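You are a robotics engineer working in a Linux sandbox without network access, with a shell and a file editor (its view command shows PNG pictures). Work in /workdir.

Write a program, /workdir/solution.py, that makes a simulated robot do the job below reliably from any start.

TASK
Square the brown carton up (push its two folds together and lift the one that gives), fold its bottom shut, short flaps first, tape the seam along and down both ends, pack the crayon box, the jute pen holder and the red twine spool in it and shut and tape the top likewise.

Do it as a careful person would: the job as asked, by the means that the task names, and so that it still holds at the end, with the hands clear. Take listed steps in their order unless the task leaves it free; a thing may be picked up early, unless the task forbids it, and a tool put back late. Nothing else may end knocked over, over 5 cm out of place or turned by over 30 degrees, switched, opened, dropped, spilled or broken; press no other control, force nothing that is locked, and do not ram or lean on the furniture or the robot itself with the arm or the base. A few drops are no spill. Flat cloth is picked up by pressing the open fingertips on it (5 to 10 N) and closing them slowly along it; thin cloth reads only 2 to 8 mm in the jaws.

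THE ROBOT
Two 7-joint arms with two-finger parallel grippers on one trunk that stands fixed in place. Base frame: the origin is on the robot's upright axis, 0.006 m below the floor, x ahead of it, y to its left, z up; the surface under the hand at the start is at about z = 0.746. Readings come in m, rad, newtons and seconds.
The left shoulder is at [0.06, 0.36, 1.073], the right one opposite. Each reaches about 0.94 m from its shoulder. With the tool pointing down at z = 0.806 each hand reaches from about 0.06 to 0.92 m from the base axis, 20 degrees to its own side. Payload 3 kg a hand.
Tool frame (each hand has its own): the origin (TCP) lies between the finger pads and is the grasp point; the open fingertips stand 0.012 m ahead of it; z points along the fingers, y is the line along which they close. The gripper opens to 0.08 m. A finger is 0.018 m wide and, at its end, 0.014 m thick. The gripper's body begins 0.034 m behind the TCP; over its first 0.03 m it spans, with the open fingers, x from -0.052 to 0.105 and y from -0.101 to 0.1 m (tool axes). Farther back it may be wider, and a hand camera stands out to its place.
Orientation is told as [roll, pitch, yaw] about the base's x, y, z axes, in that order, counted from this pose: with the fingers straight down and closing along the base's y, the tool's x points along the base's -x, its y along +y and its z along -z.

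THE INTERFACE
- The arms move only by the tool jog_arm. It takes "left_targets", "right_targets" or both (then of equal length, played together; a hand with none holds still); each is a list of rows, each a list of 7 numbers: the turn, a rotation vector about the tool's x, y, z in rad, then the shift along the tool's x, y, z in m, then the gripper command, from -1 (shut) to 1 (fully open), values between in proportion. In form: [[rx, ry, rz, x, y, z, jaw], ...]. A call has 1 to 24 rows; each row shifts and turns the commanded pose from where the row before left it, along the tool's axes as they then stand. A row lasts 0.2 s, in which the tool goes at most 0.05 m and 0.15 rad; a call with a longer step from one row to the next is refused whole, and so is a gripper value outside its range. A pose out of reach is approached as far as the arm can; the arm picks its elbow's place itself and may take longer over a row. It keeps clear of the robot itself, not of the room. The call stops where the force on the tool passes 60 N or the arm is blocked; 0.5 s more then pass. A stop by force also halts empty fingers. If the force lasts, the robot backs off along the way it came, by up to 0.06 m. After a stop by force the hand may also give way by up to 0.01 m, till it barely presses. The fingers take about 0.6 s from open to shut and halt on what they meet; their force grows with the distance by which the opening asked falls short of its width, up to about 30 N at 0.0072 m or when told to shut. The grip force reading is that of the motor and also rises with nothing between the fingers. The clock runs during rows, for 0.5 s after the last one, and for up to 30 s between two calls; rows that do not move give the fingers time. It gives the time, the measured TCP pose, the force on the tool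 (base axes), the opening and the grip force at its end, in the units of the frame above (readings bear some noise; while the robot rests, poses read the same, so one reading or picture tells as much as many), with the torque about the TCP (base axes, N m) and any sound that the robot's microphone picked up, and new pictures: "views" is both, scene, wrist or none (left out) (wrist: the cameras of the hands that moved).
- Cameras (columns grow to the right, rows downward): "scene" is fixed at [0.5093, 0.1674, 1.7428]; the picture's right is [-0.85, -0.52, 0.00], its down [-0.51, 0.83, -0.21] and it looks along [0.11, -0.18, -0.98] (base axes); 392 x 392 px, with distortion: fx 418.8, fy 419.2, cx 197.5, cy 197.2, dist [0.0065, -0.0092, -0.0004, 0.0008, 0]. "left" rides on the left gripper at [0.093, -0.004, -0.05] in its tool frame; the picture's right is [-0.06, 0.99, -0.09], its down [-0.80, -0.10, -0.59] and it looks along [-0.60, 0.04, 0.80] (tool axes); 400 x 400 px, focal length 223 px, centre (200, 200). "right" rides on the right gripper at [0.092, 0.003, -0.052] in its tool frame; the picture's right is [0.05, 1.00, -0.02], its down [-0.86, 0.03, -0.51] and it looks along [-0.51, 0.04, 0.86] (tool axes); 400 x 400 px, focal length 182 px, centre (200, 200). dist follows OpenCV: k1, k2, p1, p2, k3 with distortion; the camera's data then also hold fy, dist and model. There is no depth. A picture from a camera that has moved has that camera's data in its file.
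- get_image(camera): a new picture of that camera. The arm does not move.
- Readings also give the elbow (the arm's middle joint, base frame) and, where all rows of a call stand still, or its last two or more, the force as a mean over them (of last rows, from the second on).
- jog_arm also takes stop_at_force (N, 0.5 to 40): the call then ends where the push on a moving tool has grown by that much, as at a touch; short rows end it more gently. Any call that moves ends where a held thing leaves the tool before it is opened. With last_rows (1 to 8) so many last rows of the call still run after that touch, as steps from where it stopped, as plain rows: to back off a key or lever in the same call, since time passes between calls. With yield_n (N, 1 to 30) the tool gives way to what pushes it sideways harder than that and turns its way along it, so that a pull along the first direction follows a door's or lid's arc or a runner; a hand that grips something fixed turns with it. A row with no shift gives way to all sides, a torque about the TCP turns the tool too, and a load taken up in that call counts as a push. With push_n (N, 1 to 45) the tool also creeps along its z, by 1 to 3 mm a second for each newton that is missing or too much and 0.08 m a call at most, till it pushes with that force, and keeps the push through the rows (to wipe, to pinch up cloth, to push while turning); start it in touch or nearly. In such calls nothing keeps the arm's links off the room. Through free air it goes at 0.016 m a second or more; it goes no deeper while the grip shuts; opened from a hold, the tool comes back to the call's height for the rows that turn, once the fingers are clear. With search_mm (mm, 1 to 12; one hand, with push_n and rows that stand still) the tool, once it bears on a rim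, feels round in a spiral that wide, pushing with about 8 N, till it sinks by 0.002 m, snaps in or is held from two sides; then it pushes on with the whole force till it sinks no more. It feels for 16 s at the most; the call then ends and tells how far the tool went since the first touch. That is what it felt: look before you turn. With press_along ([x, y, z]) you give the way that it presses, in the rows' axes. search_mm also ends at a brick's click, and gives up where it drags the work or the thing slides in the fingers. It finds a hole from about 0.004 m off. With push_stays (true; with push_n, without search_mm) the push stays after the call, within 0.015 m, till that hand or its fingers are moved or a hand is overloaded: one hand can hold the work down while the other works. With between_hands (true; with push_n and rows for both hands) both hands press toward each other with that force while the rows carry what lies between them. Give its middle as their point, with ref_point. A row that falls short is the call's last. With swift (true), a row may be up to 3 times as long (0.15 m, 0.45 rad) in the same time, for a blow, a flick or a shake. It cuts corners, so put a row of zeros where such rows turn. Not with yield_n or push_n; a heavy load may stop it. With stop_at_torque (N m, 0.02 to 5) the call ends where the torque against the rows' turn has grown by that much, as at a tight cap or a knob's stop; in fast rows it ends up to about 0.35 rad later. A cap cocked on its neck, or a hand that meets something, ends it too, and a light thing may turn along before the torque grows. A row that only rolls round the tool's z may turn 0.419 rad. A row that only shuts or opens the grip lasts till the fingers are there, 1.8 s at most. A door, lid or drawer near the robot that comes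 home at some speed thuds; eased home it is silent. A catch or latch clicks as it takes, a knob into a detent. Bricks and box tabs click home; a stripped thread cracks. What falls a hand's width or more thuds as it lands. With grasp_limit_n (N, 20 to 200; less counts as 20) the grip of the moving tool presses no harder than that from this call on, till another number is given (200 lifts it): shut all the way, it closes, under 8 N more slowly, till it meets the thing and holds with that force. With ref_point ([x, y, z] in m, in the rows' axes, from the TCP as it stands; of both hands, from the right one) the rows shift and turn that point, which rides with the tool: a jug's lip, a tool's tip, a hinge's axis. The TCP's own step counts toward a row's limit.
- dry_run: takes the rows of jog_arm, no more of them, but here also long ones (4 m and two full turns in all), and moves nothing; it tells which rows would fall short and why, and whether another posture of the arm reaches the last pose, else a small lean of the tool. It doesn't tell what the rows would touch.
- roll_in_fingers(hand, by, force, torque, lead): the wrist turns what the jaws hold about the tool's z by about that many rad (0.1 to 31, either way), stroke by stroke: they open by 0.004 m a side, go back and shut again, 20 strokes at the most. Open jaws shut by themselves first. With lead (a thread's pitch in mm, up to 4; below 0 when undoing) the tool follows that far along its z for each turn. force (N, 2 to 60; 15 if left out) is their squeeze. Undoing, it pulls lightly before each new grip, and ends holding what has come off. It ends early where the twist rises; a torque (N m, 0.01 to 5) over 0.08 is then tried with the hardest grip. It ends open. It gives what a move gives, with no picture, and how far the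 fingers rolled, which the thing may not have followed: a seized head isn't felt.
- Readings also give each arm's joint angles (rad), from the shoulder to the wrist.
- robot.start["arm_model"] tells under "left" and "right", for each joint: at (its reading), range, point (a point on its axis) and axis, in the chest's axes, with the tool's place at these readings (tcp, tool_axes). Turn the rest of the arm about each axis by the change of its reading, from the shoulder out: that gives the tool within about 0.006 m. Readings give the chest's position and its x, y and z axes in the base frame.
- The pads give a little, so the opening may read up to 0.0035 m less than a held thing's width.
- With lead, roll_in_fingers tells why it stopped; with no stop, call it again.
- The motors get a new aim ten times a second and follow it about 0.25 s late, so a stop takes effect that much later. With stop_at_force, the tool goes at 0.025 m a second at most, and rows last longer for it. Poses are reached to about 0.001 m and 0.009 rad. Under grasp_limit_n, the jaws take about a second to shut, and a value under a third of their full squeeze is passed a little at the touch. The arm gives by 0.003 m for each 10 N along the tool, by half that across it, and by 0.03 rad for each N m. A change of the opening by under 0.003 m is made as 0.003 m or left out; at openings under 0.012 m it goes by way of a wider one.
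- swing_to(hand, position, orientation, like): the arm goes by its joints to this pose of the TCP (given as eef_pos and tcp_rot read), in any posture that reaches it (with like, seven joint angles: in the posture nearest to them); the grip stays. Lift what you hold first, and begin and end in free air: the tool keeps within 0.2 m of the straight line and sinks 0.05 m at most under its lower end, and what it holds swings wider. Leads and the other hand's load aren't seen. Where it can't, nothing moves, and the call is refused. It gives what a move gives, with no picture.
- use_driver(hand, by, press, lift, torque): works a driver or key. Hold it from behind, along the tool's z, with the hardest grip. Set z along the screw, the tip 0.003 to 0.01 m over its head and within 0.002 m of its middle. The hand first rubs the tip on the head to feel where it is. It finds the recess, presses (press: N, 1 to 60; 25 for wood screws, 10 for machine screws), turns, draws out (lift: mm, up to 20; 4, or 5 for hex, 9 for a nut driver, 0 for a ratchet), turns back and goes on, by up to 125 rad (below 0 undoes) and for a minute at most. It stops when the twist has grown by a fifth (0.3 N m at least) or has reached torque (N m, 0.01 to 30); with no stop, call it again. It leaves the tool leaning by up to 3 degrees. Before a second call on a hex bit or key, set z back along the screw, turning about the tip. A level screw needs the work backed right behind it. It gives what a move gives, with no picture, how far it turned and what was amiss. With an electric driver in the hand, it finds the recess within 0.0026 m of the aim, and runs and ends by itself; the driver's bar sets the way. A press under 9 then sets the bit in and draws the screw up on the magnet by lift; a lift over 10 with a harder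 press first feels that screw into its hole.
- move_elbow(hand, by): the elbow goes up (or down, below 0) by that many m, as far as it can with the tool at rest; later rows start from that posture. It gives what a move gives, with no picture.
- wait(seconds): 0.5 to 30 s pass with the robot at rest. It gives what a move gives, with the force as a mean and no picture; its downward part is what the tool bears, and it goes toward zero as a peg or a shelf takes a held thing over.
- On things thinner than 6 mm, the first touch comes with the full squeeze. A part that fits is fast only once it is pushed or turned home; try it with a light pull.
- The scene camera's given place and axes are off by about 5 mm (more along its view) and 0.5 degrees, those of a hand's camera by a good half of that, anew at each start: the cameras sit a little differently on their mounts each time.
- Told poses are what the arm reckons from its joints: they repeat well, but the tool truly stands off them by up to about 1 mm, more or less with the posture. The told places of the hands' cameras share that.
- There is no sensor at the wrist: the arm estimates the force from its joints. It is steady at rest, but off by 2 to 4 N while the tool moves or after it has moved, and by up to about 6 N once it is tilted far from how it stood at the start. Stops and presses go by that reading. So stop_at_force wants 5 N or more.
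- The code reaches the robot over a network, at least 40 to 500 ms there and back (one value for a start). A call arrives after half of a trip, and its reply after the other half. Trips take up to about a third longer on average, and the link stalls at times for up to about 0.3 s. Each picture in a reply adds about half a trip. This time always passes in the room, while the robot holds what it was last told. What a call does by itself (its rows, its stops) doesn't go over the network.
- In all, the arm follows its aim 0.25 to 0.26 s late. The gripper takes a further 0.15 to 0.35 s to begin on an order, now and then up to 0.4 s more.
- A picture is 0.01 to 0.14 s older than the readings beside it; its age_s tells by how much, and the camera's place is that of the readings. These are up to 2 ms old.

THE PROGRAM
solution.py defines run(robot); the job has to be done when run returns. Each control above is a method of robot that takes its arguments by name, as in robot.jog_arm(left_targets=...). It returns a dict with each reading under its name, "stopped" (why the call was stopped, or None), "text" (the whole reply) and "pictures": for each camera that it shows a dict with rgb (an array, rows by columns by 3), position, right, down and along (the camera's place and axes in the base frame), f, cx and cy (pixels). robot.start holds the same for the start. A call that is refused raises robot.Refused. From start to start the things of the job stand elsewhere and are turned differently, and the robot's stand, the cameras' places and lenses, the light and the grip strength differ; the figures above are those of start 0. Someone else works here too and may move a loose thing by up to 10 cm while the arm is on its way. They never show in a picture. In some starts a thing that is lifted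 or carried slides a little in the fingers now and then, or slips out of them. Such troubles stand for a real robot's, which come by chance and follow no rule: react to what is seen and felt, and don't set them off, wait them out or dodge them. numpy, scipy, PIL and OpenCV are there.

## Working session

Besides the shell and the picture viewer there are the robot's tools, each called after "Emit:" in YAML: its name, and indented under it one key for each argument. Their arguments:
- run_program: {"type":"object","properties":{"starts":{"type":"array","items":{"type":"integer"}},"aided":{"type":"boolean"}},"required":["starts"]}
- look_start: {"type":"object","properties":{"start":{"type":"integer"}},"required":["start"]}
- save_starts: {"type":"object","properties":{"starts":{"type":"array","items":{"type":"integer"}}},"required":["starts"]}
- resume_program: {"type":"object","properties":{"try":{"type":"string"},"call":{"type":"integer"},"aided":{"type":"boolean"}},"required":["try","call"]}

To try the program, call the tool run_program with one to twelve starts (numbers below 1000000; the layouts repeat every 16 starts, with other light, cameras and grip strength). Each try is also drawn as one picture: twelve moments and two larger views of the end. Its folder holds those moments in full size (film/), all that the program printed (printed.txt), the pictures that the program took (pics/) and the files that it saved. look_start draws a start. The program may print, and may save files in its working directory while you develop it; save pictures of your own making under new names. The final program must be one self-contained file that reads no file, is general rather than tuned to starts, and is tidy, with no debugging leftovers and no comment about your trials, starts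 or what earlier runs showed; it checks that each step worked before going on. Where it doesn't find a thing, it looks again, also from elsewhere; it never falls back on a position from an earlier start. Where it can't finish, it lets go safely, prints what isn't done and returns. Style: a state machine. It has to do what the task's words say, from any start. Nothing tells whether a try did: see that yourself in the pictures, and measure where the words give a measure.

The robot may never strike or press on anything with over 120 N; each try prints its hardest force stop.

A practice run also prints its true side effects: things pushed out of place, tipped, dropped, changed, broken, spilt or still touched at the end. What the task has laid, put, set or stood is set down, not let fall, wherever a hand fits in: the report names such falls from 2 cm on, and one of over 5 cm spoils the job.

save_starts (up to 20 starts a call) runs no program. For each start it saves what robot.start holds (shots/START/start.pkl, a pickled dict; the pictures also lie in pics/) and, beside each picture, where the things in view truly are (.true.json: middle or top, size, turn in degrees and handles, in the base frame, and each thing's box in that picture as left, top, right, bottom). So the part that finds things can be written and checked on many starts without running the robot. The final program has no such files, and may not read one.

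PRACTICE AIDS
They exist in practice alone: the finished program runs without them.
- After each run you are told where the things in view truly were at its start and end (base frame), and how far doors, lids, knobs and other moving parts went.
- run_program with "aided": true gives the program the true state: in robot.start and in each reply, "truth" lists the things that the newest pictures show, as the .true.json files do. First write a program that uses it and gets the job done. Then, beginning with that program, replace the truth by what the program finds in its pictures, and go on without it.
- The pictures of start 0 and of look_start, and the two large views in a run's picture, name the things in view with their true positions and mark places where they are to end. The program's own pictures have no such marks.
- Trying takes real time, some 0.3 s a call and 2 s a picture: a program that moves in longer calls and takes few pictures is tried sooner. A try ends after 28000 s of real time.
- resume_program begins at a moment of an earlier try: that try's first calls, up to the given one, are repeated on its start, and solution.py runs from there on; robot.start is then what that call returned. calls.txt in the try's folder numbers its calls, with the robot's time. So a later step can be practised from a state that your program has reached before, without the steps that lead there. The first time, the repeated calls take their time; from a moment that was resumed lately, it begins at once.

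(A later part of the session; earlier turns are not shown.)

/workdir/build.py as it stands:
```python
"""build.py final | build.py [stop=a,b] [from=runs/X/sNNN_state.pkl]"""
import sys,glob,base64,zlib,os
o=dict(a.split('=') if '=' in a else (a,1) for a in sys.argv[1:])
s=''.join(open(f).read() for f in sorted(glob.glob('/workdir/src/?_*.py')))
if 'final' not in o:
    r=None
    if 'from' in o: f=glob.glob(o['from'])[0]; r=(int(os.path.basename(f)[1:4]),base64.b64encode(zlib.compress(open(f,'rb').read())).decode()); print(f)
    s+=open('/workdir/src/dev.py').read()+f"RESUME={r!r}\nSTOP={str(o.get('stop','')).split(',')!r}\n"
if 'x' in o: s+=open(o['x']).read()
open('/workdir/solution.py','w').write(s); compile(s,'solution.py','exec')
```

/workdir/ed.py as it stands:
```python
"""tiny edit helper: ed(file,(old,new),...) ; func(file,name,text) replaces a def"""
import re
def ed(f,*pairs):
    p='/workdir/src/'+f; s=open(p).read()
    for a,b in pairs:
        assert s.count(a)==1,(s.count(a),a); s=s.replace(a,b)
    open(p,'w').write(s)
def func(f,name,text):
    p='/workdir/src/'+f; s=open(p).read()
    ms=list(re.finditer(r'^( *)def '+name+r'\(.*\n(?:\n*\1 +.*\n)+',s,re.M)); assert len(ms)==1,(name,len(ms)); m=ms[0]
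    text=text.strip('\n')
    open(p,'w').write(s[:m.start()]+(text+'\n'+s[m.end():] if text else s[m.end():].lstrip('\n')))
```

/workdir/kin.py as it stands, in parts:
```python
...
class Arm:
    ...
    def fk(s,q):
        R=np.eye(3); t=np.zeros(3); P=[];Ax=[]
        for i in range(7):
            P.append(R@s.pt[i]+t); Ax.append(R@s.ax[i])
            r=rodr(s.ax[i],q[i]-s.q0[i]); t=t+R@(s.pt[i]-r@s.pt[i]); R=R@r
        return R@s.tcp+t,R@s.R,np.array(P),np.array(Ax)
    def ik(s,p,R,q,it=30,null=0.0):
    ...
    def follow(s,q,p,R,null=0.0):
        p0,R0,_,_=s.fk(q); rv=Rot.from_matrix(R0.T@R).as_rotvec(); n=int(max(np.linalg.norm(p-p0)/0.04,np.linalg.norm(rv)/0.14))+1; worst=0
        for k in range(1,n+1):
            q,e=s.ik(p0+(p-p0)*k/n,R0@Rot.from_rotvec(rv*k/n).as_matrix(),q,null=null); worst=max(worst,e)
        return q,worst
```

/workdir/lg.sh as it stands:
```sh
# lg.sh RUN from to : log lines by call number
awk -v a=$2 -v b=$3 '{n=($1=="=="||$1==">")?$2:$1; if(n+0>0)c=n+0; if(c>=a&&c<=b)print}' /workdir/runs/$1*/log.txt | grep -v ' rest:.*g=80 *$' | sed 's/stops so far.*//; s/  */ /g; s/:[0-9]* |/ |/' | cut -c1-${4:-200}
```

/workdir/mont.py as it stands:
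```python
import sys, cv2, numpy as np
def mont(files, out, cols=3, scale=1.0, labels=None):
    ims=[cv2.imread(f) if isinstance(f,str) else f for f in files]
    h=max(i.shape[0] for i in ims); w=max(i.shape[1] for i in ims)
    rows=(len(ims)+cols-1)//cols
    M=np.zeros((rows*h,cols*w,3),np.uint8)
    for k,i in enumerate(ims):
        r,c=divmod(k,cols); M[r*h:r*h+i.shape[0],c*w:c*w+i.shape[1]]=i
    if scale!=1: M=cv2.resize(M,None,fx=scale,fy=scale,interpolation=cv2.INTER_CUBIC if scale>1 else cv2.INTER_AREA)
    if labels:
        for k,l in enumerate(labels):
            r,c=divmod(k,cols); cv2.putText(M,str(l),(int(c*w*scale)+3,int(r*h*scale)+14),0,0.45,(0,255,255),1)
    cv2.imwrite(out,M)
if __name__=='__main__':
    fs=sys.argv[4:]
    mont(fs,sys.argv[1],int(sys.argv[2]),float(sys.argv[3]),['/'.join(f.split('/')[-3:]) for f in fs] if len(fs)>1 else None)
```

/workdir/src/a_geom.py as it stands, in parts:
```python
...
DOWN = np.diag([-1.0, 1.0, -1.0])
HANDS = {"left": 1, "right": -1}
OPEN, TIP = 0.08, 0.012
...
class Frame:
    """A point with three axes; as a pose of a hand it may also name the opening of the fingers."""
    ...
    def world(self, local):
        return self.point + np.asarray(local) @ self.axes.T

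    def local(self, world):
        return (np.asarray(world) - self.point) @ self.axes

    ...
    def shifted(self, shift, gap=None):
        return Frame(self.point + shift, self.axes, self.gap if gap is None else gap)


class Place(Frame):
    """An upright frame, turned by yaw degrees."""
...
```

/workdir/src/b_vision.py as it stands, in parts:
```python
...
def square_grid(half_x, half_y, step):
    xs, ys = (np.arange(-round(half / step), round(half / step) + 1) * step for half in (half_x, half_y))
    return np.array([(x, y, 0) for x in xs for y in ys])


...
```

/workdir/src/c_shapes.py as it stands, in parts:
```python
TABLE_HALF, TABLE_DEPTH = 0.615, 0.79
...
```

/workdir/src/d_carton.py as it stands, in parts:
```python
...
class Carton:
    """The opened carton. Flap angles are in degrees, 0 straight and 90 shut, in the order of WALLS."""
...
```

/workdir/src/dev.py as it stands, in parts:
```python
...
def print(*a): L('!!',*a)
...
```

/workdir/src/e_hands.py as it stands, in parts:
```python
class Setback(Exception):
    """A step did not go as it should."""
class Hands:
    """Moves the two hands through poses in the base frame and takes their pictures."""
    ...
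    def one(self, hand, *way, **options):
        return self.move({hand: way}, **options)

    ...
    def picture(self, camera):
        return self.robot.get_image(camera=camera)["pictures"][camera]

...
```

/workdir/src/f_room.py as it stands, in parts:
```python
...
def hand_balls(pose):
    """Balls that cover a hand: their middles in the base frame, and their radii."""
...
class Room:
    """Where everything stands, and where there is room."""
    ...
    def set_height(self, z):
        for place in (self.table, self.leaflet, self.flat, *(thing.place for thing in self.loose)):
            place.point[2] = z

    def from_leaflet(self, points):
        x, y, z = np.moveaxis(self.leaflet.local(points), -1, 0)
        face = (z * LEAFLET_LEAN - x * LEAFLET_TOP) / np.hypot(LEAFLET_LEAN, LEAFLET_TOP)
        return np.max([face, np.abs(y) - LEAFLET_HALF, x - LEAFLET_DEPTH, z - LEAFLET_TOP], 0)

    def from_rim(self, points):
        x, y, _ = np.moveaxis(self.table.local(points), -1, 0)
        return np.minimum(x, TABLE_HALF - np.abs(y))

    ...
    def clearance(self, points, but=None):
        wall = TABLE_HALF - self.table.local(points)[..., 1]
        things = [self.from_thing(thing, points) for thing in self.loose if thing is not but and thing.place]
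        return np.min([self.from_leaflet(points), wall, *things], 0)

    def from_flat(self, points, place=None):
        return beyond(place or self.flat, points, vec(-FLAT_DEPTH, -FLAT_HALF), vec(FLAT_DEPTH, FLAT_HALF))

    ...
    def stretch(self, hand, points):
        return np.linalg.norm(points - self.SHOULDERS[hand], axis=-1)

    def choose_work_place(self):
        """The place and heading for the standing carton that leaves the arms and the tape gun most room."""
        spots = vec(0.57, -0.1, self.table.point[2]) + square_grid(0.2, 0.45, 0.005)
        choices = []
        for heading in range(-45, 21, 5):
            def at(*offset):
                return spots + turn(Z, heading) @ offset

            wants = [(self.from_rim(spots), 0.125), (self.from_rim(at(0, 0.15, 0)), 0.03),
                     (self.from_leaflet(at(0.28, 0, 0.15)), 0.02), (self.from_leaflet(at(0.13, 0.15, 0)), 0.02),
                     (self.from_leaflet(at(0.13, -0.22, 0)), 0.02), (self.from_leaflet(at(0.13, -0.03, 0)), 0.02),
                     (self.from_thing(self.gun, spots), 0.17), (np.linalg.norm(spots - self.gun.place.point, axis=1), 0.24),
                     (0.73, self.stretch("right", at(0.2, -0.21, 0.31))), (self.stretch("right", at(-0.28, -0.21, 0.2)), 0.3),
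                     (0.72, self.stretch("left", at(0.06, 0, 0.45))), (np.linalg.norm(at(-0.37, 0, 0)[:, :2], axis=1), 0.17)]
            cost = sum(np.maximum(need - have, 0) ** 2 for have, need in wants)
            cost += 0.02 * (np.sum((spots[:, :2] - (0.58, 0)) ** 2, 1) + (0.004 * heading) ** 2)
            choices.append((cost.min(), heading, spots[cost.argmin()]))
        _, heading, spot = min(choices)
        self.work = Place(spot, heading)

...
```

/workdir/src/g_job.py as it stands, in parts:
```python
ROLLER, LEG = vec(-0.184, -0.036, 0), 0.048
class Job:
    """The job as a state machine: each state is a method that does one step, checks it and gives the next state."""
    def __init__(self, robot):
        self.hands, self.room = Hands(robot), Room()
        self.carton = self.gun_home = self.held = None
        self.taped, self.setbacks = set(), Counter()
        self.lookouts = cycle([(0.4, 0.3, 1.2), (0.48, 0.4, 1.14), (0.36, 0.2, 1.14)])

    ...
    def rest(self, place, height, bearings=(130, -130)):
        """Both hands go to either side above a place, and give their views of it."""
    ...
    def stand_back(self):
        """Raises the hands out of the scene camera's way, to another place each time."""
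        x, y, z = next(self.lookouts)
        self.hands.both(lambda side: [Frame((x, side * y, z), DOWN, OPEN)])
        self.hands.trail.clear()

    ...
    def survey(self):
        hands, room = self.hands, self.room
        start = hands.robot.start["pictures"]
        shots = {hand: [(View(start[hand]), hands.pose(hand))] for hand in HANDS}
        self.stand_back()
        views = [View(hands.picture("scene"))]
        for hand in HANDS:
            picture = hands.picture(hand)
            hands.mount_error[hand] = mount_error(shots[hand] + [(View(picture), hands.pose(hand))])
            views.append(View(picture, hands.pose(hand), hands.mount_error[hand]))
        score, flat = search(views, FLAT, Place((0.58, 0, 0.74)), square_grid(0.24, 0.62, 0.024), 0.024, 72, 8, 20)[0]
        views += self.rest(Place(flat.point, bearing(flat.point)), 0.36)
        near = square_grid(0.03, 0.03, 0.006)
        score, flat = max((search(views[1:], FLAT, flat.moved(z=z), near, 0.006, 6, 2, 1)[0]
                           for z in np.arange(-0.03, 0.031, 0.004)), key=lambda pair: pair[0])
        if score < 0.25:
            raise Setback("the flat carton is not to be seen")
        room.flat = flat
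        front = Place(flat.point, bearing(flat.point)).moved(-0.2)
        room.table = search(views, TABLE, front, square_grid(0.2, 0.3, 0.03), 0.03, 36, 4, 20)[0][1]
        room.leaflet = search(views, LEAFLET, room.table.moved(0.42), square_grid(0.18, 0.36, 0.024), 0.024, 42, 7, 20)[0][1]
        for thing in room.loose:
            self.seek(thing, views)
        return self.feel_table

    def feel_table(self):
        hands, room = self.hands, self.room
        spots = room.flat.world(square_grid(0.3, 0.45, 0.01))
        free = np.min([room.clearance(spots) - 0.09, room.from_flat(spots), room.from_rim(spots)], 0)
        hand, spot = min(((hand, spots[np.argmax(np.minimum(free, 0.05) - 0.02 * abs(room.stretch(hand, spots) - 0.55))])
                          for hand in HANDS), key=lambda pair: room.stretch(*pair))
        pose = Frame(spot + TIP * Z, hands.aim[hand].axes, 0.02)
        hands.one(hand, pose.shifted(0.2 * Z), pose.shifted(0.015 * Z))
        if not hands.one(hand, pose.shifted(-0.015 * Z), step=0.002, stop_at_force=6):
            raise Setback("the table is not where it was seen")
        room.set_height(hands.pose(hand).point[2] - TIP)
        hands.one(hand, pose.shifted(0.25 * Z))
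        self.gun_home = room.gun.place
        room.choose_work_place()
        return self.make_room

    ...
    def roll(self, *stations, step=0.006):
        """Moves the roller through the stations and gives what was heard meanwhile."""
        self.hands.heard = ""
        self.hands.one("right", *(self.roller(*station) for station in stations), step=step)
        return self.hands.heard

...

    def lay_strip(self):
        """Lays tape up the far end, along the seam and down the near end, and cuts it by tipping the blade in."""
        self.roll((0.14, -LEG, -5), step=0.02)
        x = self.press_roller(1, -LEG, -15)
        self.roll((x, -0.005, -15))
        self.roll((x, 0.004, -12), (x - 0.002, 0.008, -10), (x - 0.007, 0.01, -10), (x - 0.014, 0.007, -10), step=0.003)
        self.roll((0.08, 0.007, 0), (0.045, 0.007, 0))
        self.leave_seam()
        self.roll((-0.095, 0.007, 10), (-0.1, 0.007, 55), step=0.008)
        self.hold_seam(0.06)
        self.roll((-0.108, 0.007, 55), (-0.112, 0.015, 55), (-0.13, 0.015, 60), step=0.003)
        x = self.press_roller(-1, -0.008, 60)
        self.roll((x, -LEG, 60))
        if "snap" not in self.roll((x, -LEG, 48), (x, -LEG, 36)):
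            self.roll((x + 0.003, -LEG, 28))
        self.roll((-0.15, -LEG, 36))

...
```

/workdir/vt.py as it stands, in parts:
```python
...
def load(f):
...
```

View /workdir/v/a.png

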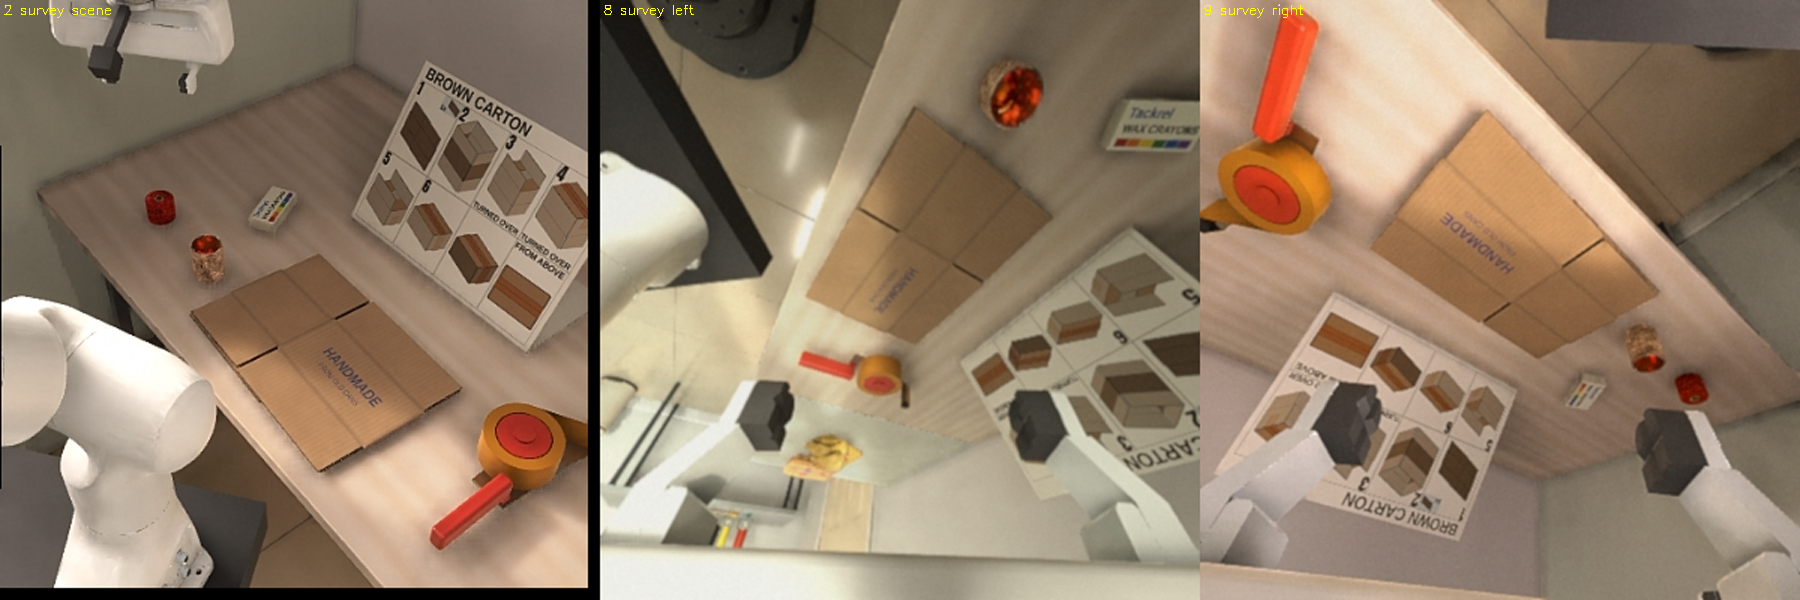

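```bash
cd /workdir && cat fake.py kin.py vt.py | cut -c1-260
```

```text
"""kinematic dry run of solution.py: python3 fake.py START [state.pkl]"""
import sys,pickle,numpy as np
from scipy.spatial.transform import Rotation as Rot
from kin import Arm
R0=np.diag([-1.,1,-1])
class Fake:
    class Refused(Exception): pass
    def __init__(s,n,state=None):
        st=pickle.load(open(f'shots/{n}/start.pkl','rb')); s.arm={h:Arm(st,h) for h in('left','right')}; s.base=st
        if state: st={**st,**pickle.load(open(state,'rb'))}
        s.q={h:np.array(st[h+'_joint angles']) for h in s.arm}; s.cmd={h:s.arm[h].fk(s.q[h])[:2] for h in s.arm}; s.start=s.read(); s.n=0; s.fake=True
    def read(s):
        d=dict(s.base); d['stopped']=None; d['text']=''; d['truth']=[]
        for h in s.arm:
            p,R=s.cmd[h]; d[h+'_eef_pos']=list(p); d[h+'_tcp_rot']=list(Rot.from_matrix(R@R0).as_euler('xyz')); d[h+'_joint angles']=list(s.q[h])
        return d
    def jog_arm(s,left_targets=None,right_targets=None,**k):
        s.n+=1; o=f'{s.n:2d}'
        for h,rows in(('left',left_targets),('right',right_targets)):
            if not rows: continue
            a=s.arm[h]; w=0; m=9; sing=9; low=9
            for r in rows:
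                p,R=s.cmd[h]; s.cmd[h]=(p+R@r[3:6],R@Rot.from_rotvec(r[:3]).as_matrix())
                s.q[h],e=a.ik(*s.cmd[h],s.q[h],null=0.02); w=max(w,e); q=s.q[h]; mm=np.minimum(q-a.lo,a.hi-q)
                if mm.min()<m: m=mm.min(); j=mm.argmin()+1
                sing=min(sing,abs(q[5])); low=min(low,a.fk(q)[2][3:,2].min())
            o+=f' | {h[0]} {s.cmd[h][0].round(2)} err {w*1000:.0f} marg {m:.2f}(q{j}) q6min {sing:.2f} low {low:.2f} q={q.round(1)}'
        sys.stdout.write(o+'\n'); return s.read()
    def wait(s,**k): return s.read()
    def get_image(s,**k): return s.read()
import solution
solution.run(Fake(int(sys.argv[1]),*sys.argv[2:]))
import numpy as np, pickle
from scipy.spatial.transform import Rotation as Rot
def rodr(a,t):
    K=np.array([[0,-a[2],a[1]],[a[2],0,-a[0]],[-a[1],a[0],0]]); return np.eye(3)+np.sin(t)*K+(1-np.cos(t))*K@K
class Arm:
    def __init__(s,start,h):
        m=start['arm_model'][h]; c=np.array(start['chest position'])
        s.q0=np.array(m['at']); s.pt=np.array(m['point'])+c; s.ax=np.array(m['axis']); s.ax/=np.linalg.norm(s.ax,axis=1)[:,None]
        s.tcp=np.array(m['tcp'])+c; s.R=Rot.from_matrix(np.array(m['tool_axes']).T).as_matrix(); s.lo,s.hi=np.array(m['range']).T
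        s.nom=np.array([0,0.2,0,2.2,0,1.2,-0.78])
    def fk(s,q):
        R=np.eye(3); t=np.zeros(3); P=[];Ax=[]
        for i in range(7):
            P.append(R@s.pt[i]+t); Ax.append(R@s.ax[i])
            r=rodr(s.ax[i],q[i]-s.q0[i]); t=t+R@(s.pt[i]-r@s.pt[i]); R=R@r
        return R@s.tcp+t,R@s.R,np.array(P),np.array(Ax)
    def ik(s,p,R,q,it=30,null=0.0):
        q=np.array(q,float)
        for k in range(it):
            p0,R0,P,Ax=s.fk(q); e=np.r_[p-p0,0.3*Rot.from_matrix(R@R0.T).as_rotvec()]
            if np.linalg.norm(e)<2e-4 and k>0: break
            J=np.vstack([np.cross(Ax,p0-P).T,0.3*Ax.T]); Ji=J.T@np.linalg.inv(J@J.T+1e-4*np.eye(6))
            dq=Ji@e+(np.eye(7)-Ji@J)@(s.nom-q)*(null if k==0 else 0)
            q=np.clip(q+dq*min(1,0.3/np.abs(dq).max()),s.lo,s.hi)
        return q,np.linalg.norm(e)
    def follow(s,q,p,R,null=0.0):
        p0,R0,_,_=s.fk(q); rv=Rot.from_matrix(R0.T@R).as_rotvec(); n=int(max(np.linalg.norm(p-p0)/0.04,np.linalg.norm(rv)/0.14))+1; worst=0
        for k in range(1,n+1):
            q,e=s.ik(p0+(p-p0)*k/n,R0@Rot.from_rotvec(rv*k/n).as_matrix(),q,null=null); worst=max(worst,e)
        return q,worst
import pickle,glob,time,sys
exec(open('src/a_geom.py').read()+open('src/b_vision.py').read()+open('src/c_shapes.py').read())
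from mont import mont
np.set_printoptions(precision=3,suppress=True,linewidth=170)
def cam(p): return np.array(p['position']),np.column_stack([p['right'],p['down'],p['along']])
def load(f):
    D=pickle.load(open(f,'rb')); V={}; r=D[0][3]; M={}
    for c in HANDS:
        o,Rc=cam(D[0][1][c]); M[c]=(Rc.T@(np.array(r[c+'_eef_pos'])-o),Rc.T@Rotation.from_euler('xyz',r[c+'_tcp_rot']).as_matrix()@DOWN)
    for tag,P,T,r in D:
        for c,p in P.items():
            o,Rc=cam(p); v=View(p,None if c=='scene' else (o+Rc@M[c][0],Rc@M[c][1],0.04 if (tag,c)==('folds','left') else 0.08)); v.raw=p['rgb']; v.c=c; v.pic=p
            if c!='scene': v.tool=Frame(o+Rc@M[c][0],Rc@M[c][1])
            V.setdefault(tag,[]).append(v)
    for c in HANDS:
        e=mount_error([(View(v.pic),v.tool) for v in V['start']+V['survey'] if v.c==c])
        for v in sum(V.values(),[]):
            if v.c==c: v.origin+=v.tool.axes@e
    return V,D[-1][2]
def tplace(t,zt): return Place(vec(*t['centre'][:2],zt),t['yaw'])
def draw(v,items,k=2):
    im=cv2.resize((v.raw[:,:,::-1]*(0.6+0.4*v.free[...,None])).astype(np.uint8),None,fx=k,fy=k,interpolation=cv2.INTER_CUBIC)
    for sh,pl in items:
        for p,s in zip(v.pixels(pl.world(sh[:,:3])),sh):
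            if abs(p).max()<2000: cv2.circle(im,tuple(np.int32((p+.5)*k)),1,(0,255,0) if not s[6:].any() else (255,255,0) if s[6:].sum()>0 else (255,0,0),-1)
    return im
def truths(T):
    zt=T['brown carton']['foot_top_z'][0]; o={'flat':tplace(T['brown carton'],zt).moved(0.075,yaw=90)}
    if 'carton leaflet' in T: o['leaflet']=tplace(T['carton leaflet'],zt).moved(yaw=90).moved(-0.0965)
    if 'red tape gun' in T: o['gun']=tplace(T['red tape gun'],zt).moved(-0.0405,-0.0175)
    for k,n in(('spool','red twine spool'),('holder','jute pen holder'),('box','crayon box')):
        if n in T: o[k]=tplace(T[n],zt)
    return o,zt
def rep(n,F,t):
    s,p=F[0]; o=[q for q in F if q[1].distance(p)>0.02]
    e=f"{np.int32(np.round(t.local(p.point)[:2]*1000))} {wrap(p.yaw-t.yaw,180 if n=='box' else 360 if n in('flat','gun','leaflet') else .01):.1f}" if t else f'{p.point[:2]} {p.yaw:.0f}'
    return f"{n} {s:.2f}/{o[0][0] if o else 0:.2f} {e}"
```

```bash
cd /workdir && python3 - <<'E'
from ed import *
func('g_job.py','feel_table','''    def feel_table(self):
        hands, room = self.hands, self.room
        self.stand_back()
        hand, spot = room.bare_spot()
        pose = Frame(spot + TIP * Z, DOWN, 0.02)
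        hands.one(hand, pose.shifted(0.2 * Z), pose.shifted(0.015 * Z))
        if not hands.one(hand, pose.shifted(-0.015 * Z), step=0.002, stop_at_force=6):
            raise Setback("the table is not where it was seen")
        room.set_height(hands.pose(hand).point[2] - TIP)
        hands.one(hand, pose.shifted(0.25 * Z))
        self.gun_home = room.gun.place
        room.choose_work_place()
        return self.make_room
''')
ed('g_job.py',("cycle([(0.4, 0.3, 1.2), (0.48, 0.4, 1.14), (0.36, 0.2, 1.14)])","cycle([(0.4, 0.3, 1.2), (0.38, 0.22, 1.14), (0.32, 0.32, 1.15)])"))
ed('f_room.py',("    def choose_work_place(self):",'''    def bare_spot(self):
        """A hand, and a spot within its reach where it can touch the table."""
        spots = self.flat.world(square_grid(0.3, 0.45, 0.01))
        centres, radii = hand_balls(Frame(TIP * Z, DOWN, 0.02))
        free = np.min([(self.clearance(spots[:, None] + centres) - radii).min(1),
                       self.from_flat(spots) - 0.02, self.from_rim(spots) - 0.02], 0)
        merits = {hand: np.minimum(free, 0.04) - 10 * (self.stretch(hand, spots + 0.22 * Z) - 0.5) ** 4 for hand in HANDS}
        hand = max(HANDS, key=lambda hand: merits[hand].max())
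        return hand, spots[merits[hand].argmax()]

    def choose_work_place(self):'''))
E
cat > dry.py <<'E'
"""dry.py RUN [v]: kinematic dry run of the real program from RUN's feel_table state; prints per-state worst IK error / clearances"""
import sys,glob,pickle,io,os,numpy as np
from kin import Arm
exec(''.join(open(f).read() for f in sorted(glob.glob('src/?_*.py'))))
np.set_printoptions(precision=2,suppress=True,linewidth=170)
class _Un(pickle.Unpickler):
    def persistent_load(s,k): return globals()[k]
P=lambda p:f'{np.int32(p.point*1000)}/{p.yaw:.0f}'
class Fake:
    class Refused(Exception): pass
    def __init__(s):
        st=pickle.load(open('shots/0/start.pkl','rb')); s.arm={h:Arm(st,h) for h in HANDS}; s.base=st
        s.q={h:np.array(st[h+'_joint angles']) for h in HANDS}; s.cmd={h:s.arm[h].fk(s.q[h])[:2] for h in HANDS}; s.gap=dict.fromkeys(HANDS,.08); s.start=s.read(); s.worst={}; s.job=None
    def read(s):
        d=dict(s.base); d['stopped']=None; d['text']=''
        for h in HANDS:
            p,R=s.cmd[h]; d[h+'_eef_pos']=list(p); d[h+'_tcp_rot']=list(Rotation.from_matrix(R@DOWN).as_euler('xyz')); d[h+'_finger_gap']=s.gap[h]; d[h+'_joint angles']=list(s.q[h]); d[h+'_elbow']=list(s.arm[h].fk(s.q[h])[2][3])
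        return d
    def balls(s,h):
        p,R,J,A=s.arm[h].fk(s.q[h]); c,r=hand_balls(Frame(p,R,s.gap[h])); w=J[5]; e=J[3]
        L=[e+(w-e)*k for k in np.linspace(0,1,6)]+[p-R[:,2]*.27]
        return np.vstack([c,L]),np.r_[r,[.07,.065,.06,.06,.06,.06,.05]]
    def note(s,k,v):
        f=sys._getframe(1)
        while not isinstance(f.f_locals.get('self'),Job) or f.f_code.co_name in('through','roll','<lambda>','<genexpr>'): f=f.f_back
        if v<s.worst.get(k,(9,))[0]: s.worst[k]=(v,f'{f.f_code.co_name}:{f.f_lineno-f.f_code.co_firstlineno}')
    def check(s):
        B={h:s.balls(h) for h in HANDS}; m=s.job.room
        s.note('arms',(np.linalg.norm(B['left'][0][:,None]-B['right'][0],axis=2)-B['left'][1][:,None]-B['right'][1]).min())
        for h,(c,r) in B.items():
            s.note(h[0]+'leaf',(m.from_leaflet(c)-r).min()-.01); s.note(h[0]+'wall',(TABLE_HALF-m.table.local(c)[:,1]-r).min())
            s.note(h[0]+'body',(np.linalg.norm(c[:-4,:2],axis=1)-r[:-4]).min()-.12)
            q=s.q[h]; a=s.arm[h]; mm=np.minimum(q-a.lo,a.hi-q); s.note(f'{h[0]}q{mm.argmin()+1}',(mm.min()-.05)/10)
    def jog_arm(s,left_targets=None,right_targets=None,**k):
        for i in range(len(left_targets or right_targets)):
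            for h,rows in(('left',left_targets),('right',right_targets)):
                if not rows: continue
                r=rows[i]; p,R=s.cmd[h]; s.cmd[h]=(p+R@r[3:6],R@Rotation.from_rotvec(r[:3]).as_matrix()); s.gap[h]=(r[6]+1)*.04
                s.q[h],e=s.arm[h].ik(*s.cmd[h],s.q[h],null=0.02); s.note(h[0]+'IK',.002-e)
            s.check()
        d=s.read()
        if k.get('stop_at_force')==6: d['stopped']='as much as was asked'; d[h+'_eef_pos'][2]=d['left_eef_pos'][2]*0+d[h+'_eef_pos'][2]
        return d
    def dry_run(s,**k):
        (h,rows),=k.items(); h=h[:-8]; q=s.q[h]; p,R=s.cmd[h]
        for r in rows:
            p,R=p+R@r[3:6],R@Rotation.from_rotvec(r[:3]).as_matrix(); q,e=s.arm[h].follow(q,p,R,.02)
            if e>.004: return {'text':'fall short'}
        return {'text':''}
    def swing_to(s,hand,position,orientation,like):
        R=Rotation.from_euler('xyz',orientation).as_matrix()@DOWN; a=s.arm[hand]; q=s.q[hand]; nom=a.nom; a.nom=np.array(like)
        q,e=a.follow(q,np.array(position),R)
        for _ in range(12): q,e=a.ik(np.array(position),R,q,null=.3)
        a.nom=nom
        if e>.003: raise s.Refused
        s.q[hand]=q; s.cmd[hand]=(np.array(position),R); return s.read()
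def see_flat(j): j.rest(j.flat_lookout() if hasattr(j,'flat_lookout') else Place(j.room.flat.point,j.room.flat.yaw/2),0.3); return 0
def mock():
    Job.see_thing=lambda *a:True
    globals()['search']=lambda v,sh,pl,*a,**k:[(1,pl)]
    Carton.fitted=lambda c,v:(1,c); Carton.tape_contrast=lambda c,v:np.ones(15)
    Hands.view=lambda *a:None
    def grip(h,hand,gap,**o):
        h.one(hand,h.aim[hand].shifted(0,gap)); return sys._getframe(1).f_locals.get('thing',Gun).width if 'thing' in sys._getframe(1).f_locals else .003
    Hands.grip=grip
    def pr(j,end,z,pitch): j.roll((end*.132,z,pitch),(end*.118,z,pitch)); return end*.118
    Job.press_roller=pr; Room.set_height=lambda *a:None
def go(run,work=None,verbose=True):
    f=sorted(glob.glob(f'runs/{run}*/s*_feel_table.pkl'))[0]
    name,d,hd=_Un(open(f,'rb')).load(); R=Fake(); j=Job(R); j.room=d['room']; R.job=j; m=j.room; j.stand_back()
    if verbose: print(run,'table',P(m.table),'flat',P(m.flat),'leaf',P(m.leaflet),*[P(t.place) for t in m.loose])
    if work: m.choose_work_place=lambda:setattr(m,'work',Place((*work[:2],m.table.point[2]),work[2]))
    st=j.feel_table; tot=0
    for _ in range(40):
        R.worst={}; n=st.__name__; was=[t.place for t in(m.gun,m.holder,m.spool,m.box)]
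        try: st=st()
        except Setback as e: print('  !!',n,e); break
        bad=[f'{k}={v*1000:.0f}@{w}' for k,(v,w) in R.worst.items() if v<0]; tot+=sum(min(v,0) for v,w in R.worst.values())
        if n=='feel_table': bad.append('work '+P(m.work))
        if n=='make_room': bad+=[t.name+P(t.place) for t,w in zip((m.gun,m.holder,m.spool,m.box),was) if t.place is not w]
        if bad and verbose: print('  ',n,*bad)
        if st is None: break
    return j
mock()
if __name__=='__main__':
    for r in sys.argv[1].split(','): go(r,*map(eval,sys.argv[2:]))
E
time python3 dry.py 051_start18,051_start24 2>&1 | cut -c1-250
```

```text
/workdir/dry.py:70: DeprecationWarning: Pickle, copy, and deepcopy support will be removed from itertools in Python 3.14.
  name,d,hd=_Un(open(f,'rb')).load(); R=Fake(); j=Job(R); j.room=d['room']; R.job=j; m=j.room; j.stand_back()
<string>:458: UserWarning: Gimbal lock detected. Setting third angle to zero since it is not possible to uniquely determine all angles.
051_start18 table [385 -53 734]/-5 flat [ 558 -101  734]/-18 leaf [ 830 -116  734]/-7 [ 513 -434  734]/-10 [596 229 734]/-5 [497 179 734]/-5 [726 205 734]/-14
   feel_table work [575  -5 734]/0
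   make_room pen holder[469 255 734]/-5
   make_room twine spool[582 335 734]/-5
   make_room crayon box[727 276 734]/45
   turn_along rIK=-57@swivel:8 rq7=-5@swivel:8
   turn_across rIK=-7@swivel:13 rq7=-5@swivel:13
   turn_along rIK=-48@swivel:8 rq7=-5@swivel:8
051_start24 table [ 326 -363  730]/-39 flat [ 440 -499  730]/-42 leaf [ 644 -646  730]/-39 [ 237 -784  730]/-35 [ 692 -147  730]/-39 [ 564 -281  730]/-39 [ 747 -343  730]/-11
   feel_table lwall=-10@stand_back:3 work [ 620 -105  730]/-20
   make_room rq4=-1@carry:6 pen holder[ 212 -618  730]/-39
   make_room twine spool[611 -73 730]/-39
   make_room twine spool[611 -73 730]/-39
   make_room twine spool[611 -73 730]/-39
   make_room twine spool[611 -73 730]/-39
   make_room twine spool[611 -73 730]/-39
   make_room twine spool[611 -73 730]/-39
   make_room twine spool[611 -73 730]/-39
   make_room twine spool[611 -73 730]/-39
   make_room twine spool[611 -73 730]/-39
   make_room twine spool[611 -73 730]/-39
   make_room twine spool[611 -73 730]/-39
   make_room twine spool[611 -73 730]/-39
   make_room twine spool[611 -73 730]/-39
   make_room twine spool[611 -73 730]/-39
   make_room twine spool[611 -73 730]/-39
   make_room twine spool[611 -73 730]/-39
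   make_room twine spool[611 -73 730]/-39
   make_room twine spool[611 -73 730]/-39
   make_room twine spool[611 -73 730]/-39
   make_room twine spool[611 -73 730]/-39
   make_room twine spool[611 -73 730]/-39
   make_room twine spool[611 -73 730]/-39
   make_room twine spool[611 -73 730]/-39
   make_room twine spool[611 -73 730]/-39
   make_room twine spool[611 -73 730]/-39
   make_room twine spool[611 -73 730]/-39
   make_room twine spool[611 -73 730]/-39
   make_room twine spool[611 -73 730]/-39
   make_room twine spool[611 -73 730]/-39
   make_room twine spool[611 -73 730]/-39
   make_room twine spool[611 -73 730]/-39
   make_room twine spool[611 -73 730]/-39
   make_room twine spool[611 -73 730]/-39
   make_room twine spool[611 -73 730]/-39
   make_room twine spool[611 -73 730]/-39
   make_room twine spool[611 -73 730]/-39
   make_room twine spool[611 -73 730]/-39
   make_room twine spool[611 -73 730]/-39
real	0m5.836s
user	0m5.960s
sys	0m0.072s
```

```bash
cd /workdir && grep -H tape_contrast runs/051*/log.txt | sed 's/runs.//; s/.log.txt//; s/  */ /g'; cat > tv.py <<'E'
import sys,glob,pickle,cv2,re,numpy as np
from mont import mont
ims=[];ls=[]
for d in sorted(sum((glob.glob(f'runs/{r}*') for r in sys.argv[1].split(',')),[])):
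    for n in re.findall(r'> (\d+) tape_contrast',open(d+'/log.txt').read()):
        for k in map(int,sys.argv[2].split(',')):
            s,cam,p,t,T=pickle.load(open(f'{d}/p{int(n)-k:03d}.pkl','rb')); im=np.uint8(p['rgb'])[40:360,40:360,::-1]
            ims.append(np.uint8(255*(im/255)**.7)); ls.append(f'{d[5:]} {n}')
mont(ims,'v/a.png',4,float(sys.argv[3]) if len(sys.argv)>3 else 1.2,ls)
E
python3 tv.py 051 1 && echo ok
```

```text
051_start18: > 169 tape_contrast 27,23,22,22,21,22,21,21,20,19,26,29,27,16,0
051_start18: > 370 tape_contrast 24,24,24,24,24,24,25,23,22,21,15,27,26,0,0
051_start19: > 143 tape_contrast 25,25,24,24,24,22,21,21,19,18,16,30,30,11,9
051_start19: > 344 tape_contrast 26,25,26,26,25,24,23,22,21,20,19,29,29,0,0
051_start21: > 168 tape_contrast 29,28,28,27,26,25,25,23,23,21,21,33,34,7,6
051_start21: > 369 tape_contrast 29,29,29,28,28,27,26,26,24,23,19,32,31,7,5
051_start23: > 157 tape_contrast 19,20,20,17,19,18,18,18,17,16,14,20,22,9,8
051_start23: > 366 tape_contrast 20,21,20,18,20,20,20,20,18,18,16,20,20,0,0
ok
```

View /workdir/v/a.png

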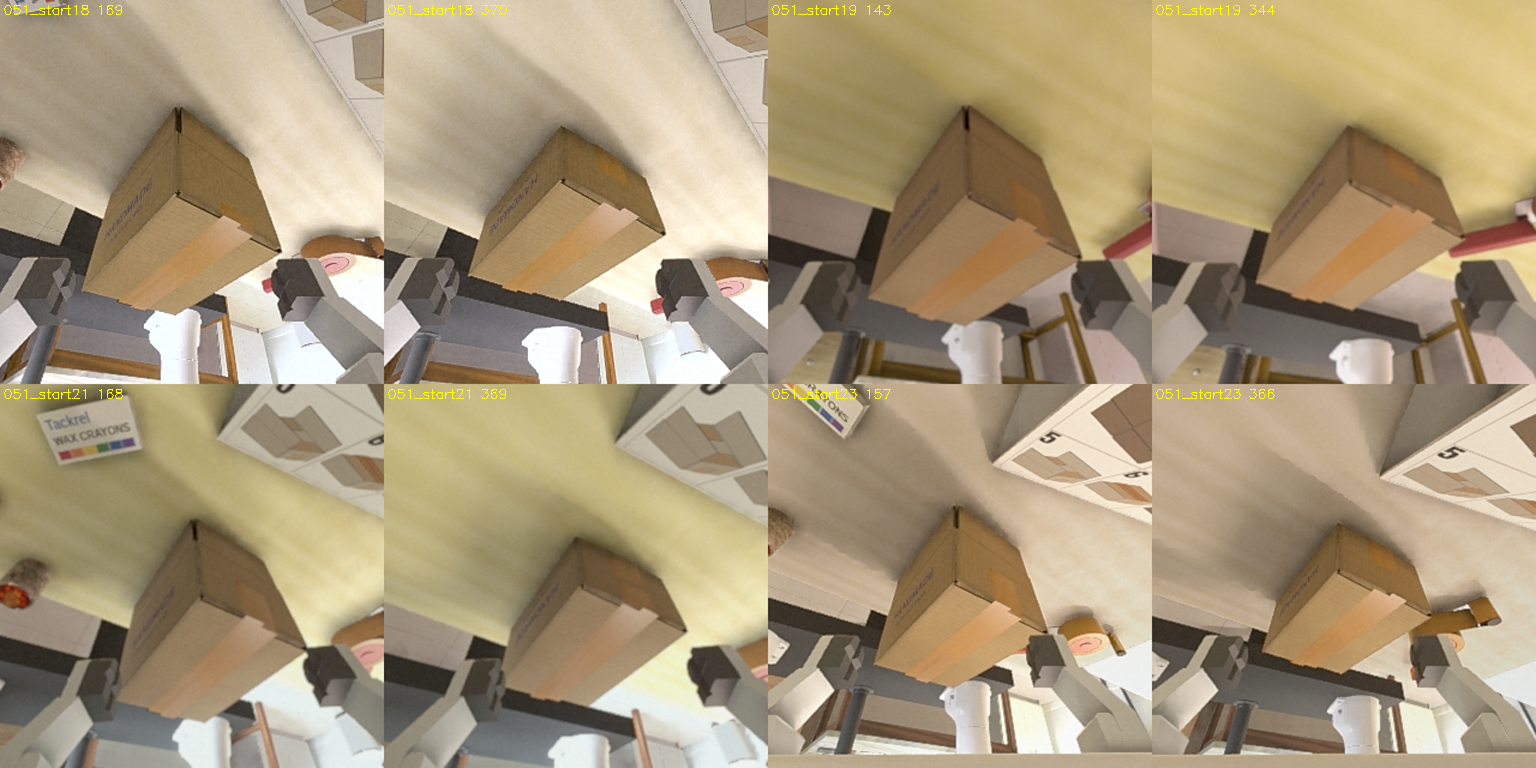

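```bash
cd /workdir; for r in 18 19 21 23; do echo "# $r"; grep -E 'press_roller|lay_strip' runs/051_start$r/log.txt | awk '{print}' | sed 's/  */ /g; s/:[0-9]* |//; s/press_roller/P/; s/lay_strip/L/; s/ g=2[0-9]//' | awk 'BEGIN{n=0;p=0}{ if($1-p>12){n=0;l=0;print "--"}; p=$1; if($2=="L")l++; if(l<=4)print}' | cut -c1-110; done
```

```text
# 18
--
 132 L r 763,-11,1054 F=1,0,-3 T=-0.29 gun:776,-10,1009/180/t90
 133 P r 786,-13,1042 F=0,0,-4 T=-0.22 gun:791,-12,995/178/t90
 134 P r 782,-12,1042 F=1,0,-3 T=-0.24 gun:787,-11,995/179/t90
 135 P r 780,-12,1042 F=1,0,-3 T=-0.23 
 136 P r 778,-12,1042 F=1,1,-3 T=-0.18 gun:783,-11,995/179/t90
 137 P r 776,-12,1042 F=3,0,-3 T=-0.57 
 138 P r 774,-12,1043 F=4,1,-3 T=-0.85 
 139 L r 775,-12,1085 F=4,1,-4 T=-0.73 gun:781,-12,1038/179/t90
 140 L r 748,-12,1109 e=3,0,5 r=2 F=9,0,5 T=-1.11 rip, rip gun:759,-11,1063/177/t90
 141 L r 653,-7,1117 e=1,1,4 r=0 F=2,0,4 T=-0.17 rip, rip gun:669,-6,1073/177/t90
--
 334 L r 766,-7,981 F=2,-1,-2 T=-0.12 gun:780,-6,935/-177/t90
 335 P r 788,-7,968 F=1,-1,-2 T=-0.14 gun:794,-6,921/180/t90
 336 P r 784,-7,969 F=1,0,-3 T=-0.20 gun:790,-6,921/180/t90
 337 P r 782,-7,968 F=1,0,-3 T=-0.22 
 338 P r 781,-6,969 F=2,0,-3 T=-0.23 gun:786,-5,921/180/t90
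 339 P r 780,-7,969 F=4,0,-3 T=-0.75 
 340 L r 779,-7,1012 F=4,0,-5 T=-0.78 gun:785,-6,964/180/t90
 341 L r 752,-7,1036 e=3,-1,6 r=1 F=8,1,6 T=-0.86 rip gun:763,-6,989/179/t90
 342 L r 656,-4,1044 e=1,1,6 r=0 F=2,0,6 T=-0.00 rip, rip gun:673,-3,1000/-179/t90
# 19
--
 107 L r 770,-1,1054 F=-1,2,-3 T=-0.04 LB=93 gun:784,-1,1008/178/t90
 108 P r 792,-2,1043 F=0,2,-2 T=-0.18 gun:798,-1,995/177/t90
 109 P r 788,-2,1043 F=1,2,-2 T=-0.15 gun:794,-1,995/177/t90
 110 P r 787,-2,1043 F=0,2,-2 T=-0.08 
 111 P r 784,-2,1042 F=-1,2,-2 T=-0.13 gun:790,-1,994/177/t90
 112 P r 783,-2,1042 F=1,2,-2 T=-0.22 
 113 P r 782,-2,1043 F=4,1,-3 T=-0.65 
 114 P r 780,-2,1043 e=2,0,1 r=1 F=6,2,-3 T=-0.94 rip 
 115 L r 780,-3,1085 e=1,-1,0 r=1 F=6,3,-2 T=-1.08 rip gun:786,-2,1038/178/t90
 116 L r 750,1,1109 e=0,2,5 r=1 F=2,4,8 T=0.17 rip gun:758,2,1061/177/t90
 117 L r 659,6,1118 e=0,2,5 r=0 F=1,1,10 T=0.06 rip, rip gun:677,7,1073/-169/t90
--
 308 L r 771,-4,981 F=-1,2,-3 T=-0.09 gun:784,-3,935/177/t90
 309 P r 792,-5,968 F=0,2,-3 T=0.04 gun:798,-4,920/177/t90
 310 P r 789,-4,969 F=1,1,-4 T=-0.01 gun:794,-3,921/177/t90
 311 P r 787,-4,968 F=1,2,-3 T=-0.01 
 312 P r 785,-4,968 F=0,3,-3 T=-0.05 gun:790,-3,921/177/t90
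 313 P r 784,-4,969 F=1,4,-3 T=-0.21 
 314 P r 782,-4,969 F=2,3,-4 T=-0.62 
 315 L r 782,-4,1012 F=4,2,-4 T=-0.74 gun:788,-3,965/177/t90
 316 L r 752,-1,1035 e=0,1,5 r=1 F=2,2,6 T=0.35 rip gun:762,0,988/179/t89
 317 L r 660,6,1044 e=1,1,5 r=0 F=1,2,7 T=0.07 rip, rip gun:678,6,1000/-160/t90
# 21
--
 132 L r 765,-13,1060 F=0,-1,-1 T=0.49 gun:778,-12,1014/180/t90
 133 P r 788,-13,1047 F=0,-1,-4 T=0.33 gun:793,-11,1000/178/t90
 134 P r 784,-13,1048 F=1,-1,-3 T=0.40 gun:789,-12,1000/178/t90
 135 P r 781,-13,1048 F=1,-2,-3 T=0.33 
 136 P r 780,-14,1048 F=1,-2,-3 T=0.16 rip gun:785,-12,1001/178/t90
 137 P r 779,-14,1049 F=4,-1,-3 T=-0.14 
 138 P r 777,-14,1049 F=5,-2,-3 T=-0.46 
 139 L r 777,-14,1092 F=5,-2,-4 T=-0.38 rip gun:783,-12,1044/178/t90
 140 L r 747,-11,1114 e=0,1,5 r=1 F=3,-1,7 T=0.78 rip gun:755,-10,1067/178/t90
 141 L r 655,-9,1123 e=1,0,5 r=1 F=2,-1,9 T=0.57 rip, rip gun:672,-8,1079/-176/t90
--
 333 L r 764,-8,987 F=-1,-1,-2 T=0.31 gun:778,-6,942/-178/t90
 334 P r 786,-8,975 F=0,-2,-4 T=0.49 gun:792,-6,928/-179/t90
 335 P r 783,-8,974 F=0,-2,-3 T=0.55 gun:788,-6,928/-179/t90
 336 P r 781,-8,975 F=1,-2,-3 T=0.50 
 337 P r 779,-7,975 F=1,-1,-2 T=0.45 gun:784,-6,929/-179/t90
 338 P r 777,-7,975 F=4,-1,-2 T=0.07 
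 339 P r 776,-8,975 F=5,-1,-2 T=-0.16 
 340 L r 776,-7,1018 F=3,-2,-3 T=-0.18 rip gun:782,-5,971/-180/t90
 341 L r 746,-8,1039 e=0,0,4 r=0 F=2,0,5 T=0.64 rip gun:755,-6,994/-179/t90
 342 L r 654,-8,1048 e=1,0,4 r=0 F=2,-1,7 T=0.55 rip, rip gun:671,-6,1005/-155/t90
# 23
--
 119 L r 744,-7,1054 F=2,-3,-4 T=0.21 gun:757,-5,1007/173/t90
 120 P r 767,-9,1041 F=0,-3,-4 T=-0.03 gun:772,-6,993/174/t91
 121 P r 763,-8,1041 F=2,-2,-5 T=0.13 gun:768,-6,993/175/t91
 122 P r 760,-8,1042 F=0,-2,-4 T=0.10 
 123 P r 759,-9,1042 F=0,-2,-4 T=-0.07 gun:764,-6,994/175/t90
 124 P r 757,-9,1041 F=2,-1,-4 T=-0.37 
 125 P r 756,-8,1042 F=2,-3,-4 T=-0.50 
 126 P r 754,-8,1042 F=4,-3,-4 T=-0.68 rip gun:760,-6,994/174/t90
 127 L r 754,-8,1084 F=3,-2,-7 T=-0.55 rip gun:760,-6,1036/175/t90
 128 L r 726,-7,1109 e=2,0,7 r=2 F=10,-3,6 T=-0.86 rip, rip gun:737,-5,1062/173/t90
 129 L r 633,1,1116 e=0,2,5 r=0 F=2,-4,5 T=0.24 rip, rip LB=91 gun:649,2,1071/174/t90
--
 330 L r 746,-9,979 F=-1,-1,-2 T=0.04 gun:759,-8,932/175/t90
 331 P r 768,-11,967 F=-1,-2,-4 T=0.22 gun:772,-9,918/175/t90
 332 P r 764,-10,967 F=1,-2,-3 T=0.08 gun:768,-8,919/175/t90
 333 P r 762,-10,967 F=2,-4,-3 T=-0.11 
 334 P r 760,-10,967 F=2,-4,-3 T=-0.07 gun:764,-8,918/175/t90
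 335 P r 758,-10,967 F=3,-2,-3 T=-0.38 
 336 L r 759,-10,1010 F=3,-3,-4 T=-0.29 gun:763,-8,961/175/t90
 337 L r 732,-8,1034 e=3,0,6 r=1 F=7,-4,4 T=-0.74 rip gun:742,-7,986/175/t90
 338 L r 635,0,1042 e=0,1,5 r=1 F=1,-1,4 T=0.22 rip LT=91 LW=88 gun:650,1,997/174/t90
```

```bash
cd /workdir && ls runs/051_start18/s1*; cat > x.py <<'E'
def lay_strip(self):
    self.roll((0.14, -LEG, -5), step=0.02)
    self.roll((0.132,-LEG,-15)); self.roll((0.128,-LEG,-15)); self.roll((0.125,-LEG,-15))
    for x in np.arange(0.123,0.114,-0.001):
        h=self.roll((x,-LEG,-15),step=.0004)
        h+=self.roll((x,-LEG+.008,-15))
        if 'rip' in h: break
        self.roll((x,-LEG,-15))
    for z in (-.035,-.03,-.025,-.02,-.015,-.01,-.005): self.roll((x,z,-15))
    self.hands.picture('right')
    raise KeyError
Job.lay_strip=lay_strip
E
python3 build.py from=runs/051_start18/s1*_tape.pkl x=x.py
```

```text
runs/051_start18/s108_fold_long.pkl
runs/051_start18/s117_tape.pkl
runs/051_start18/s164_check_tape.pkl
runs/051_start18/s169_tip_on_end.pkl
runs/051_start18/s176_recover.pkl
runs/051_start18/s181_tip_on_end.pkl
runs/051_start18/s192_set_upright.pkl
runs/051_start18/s117_tape.pkl
```

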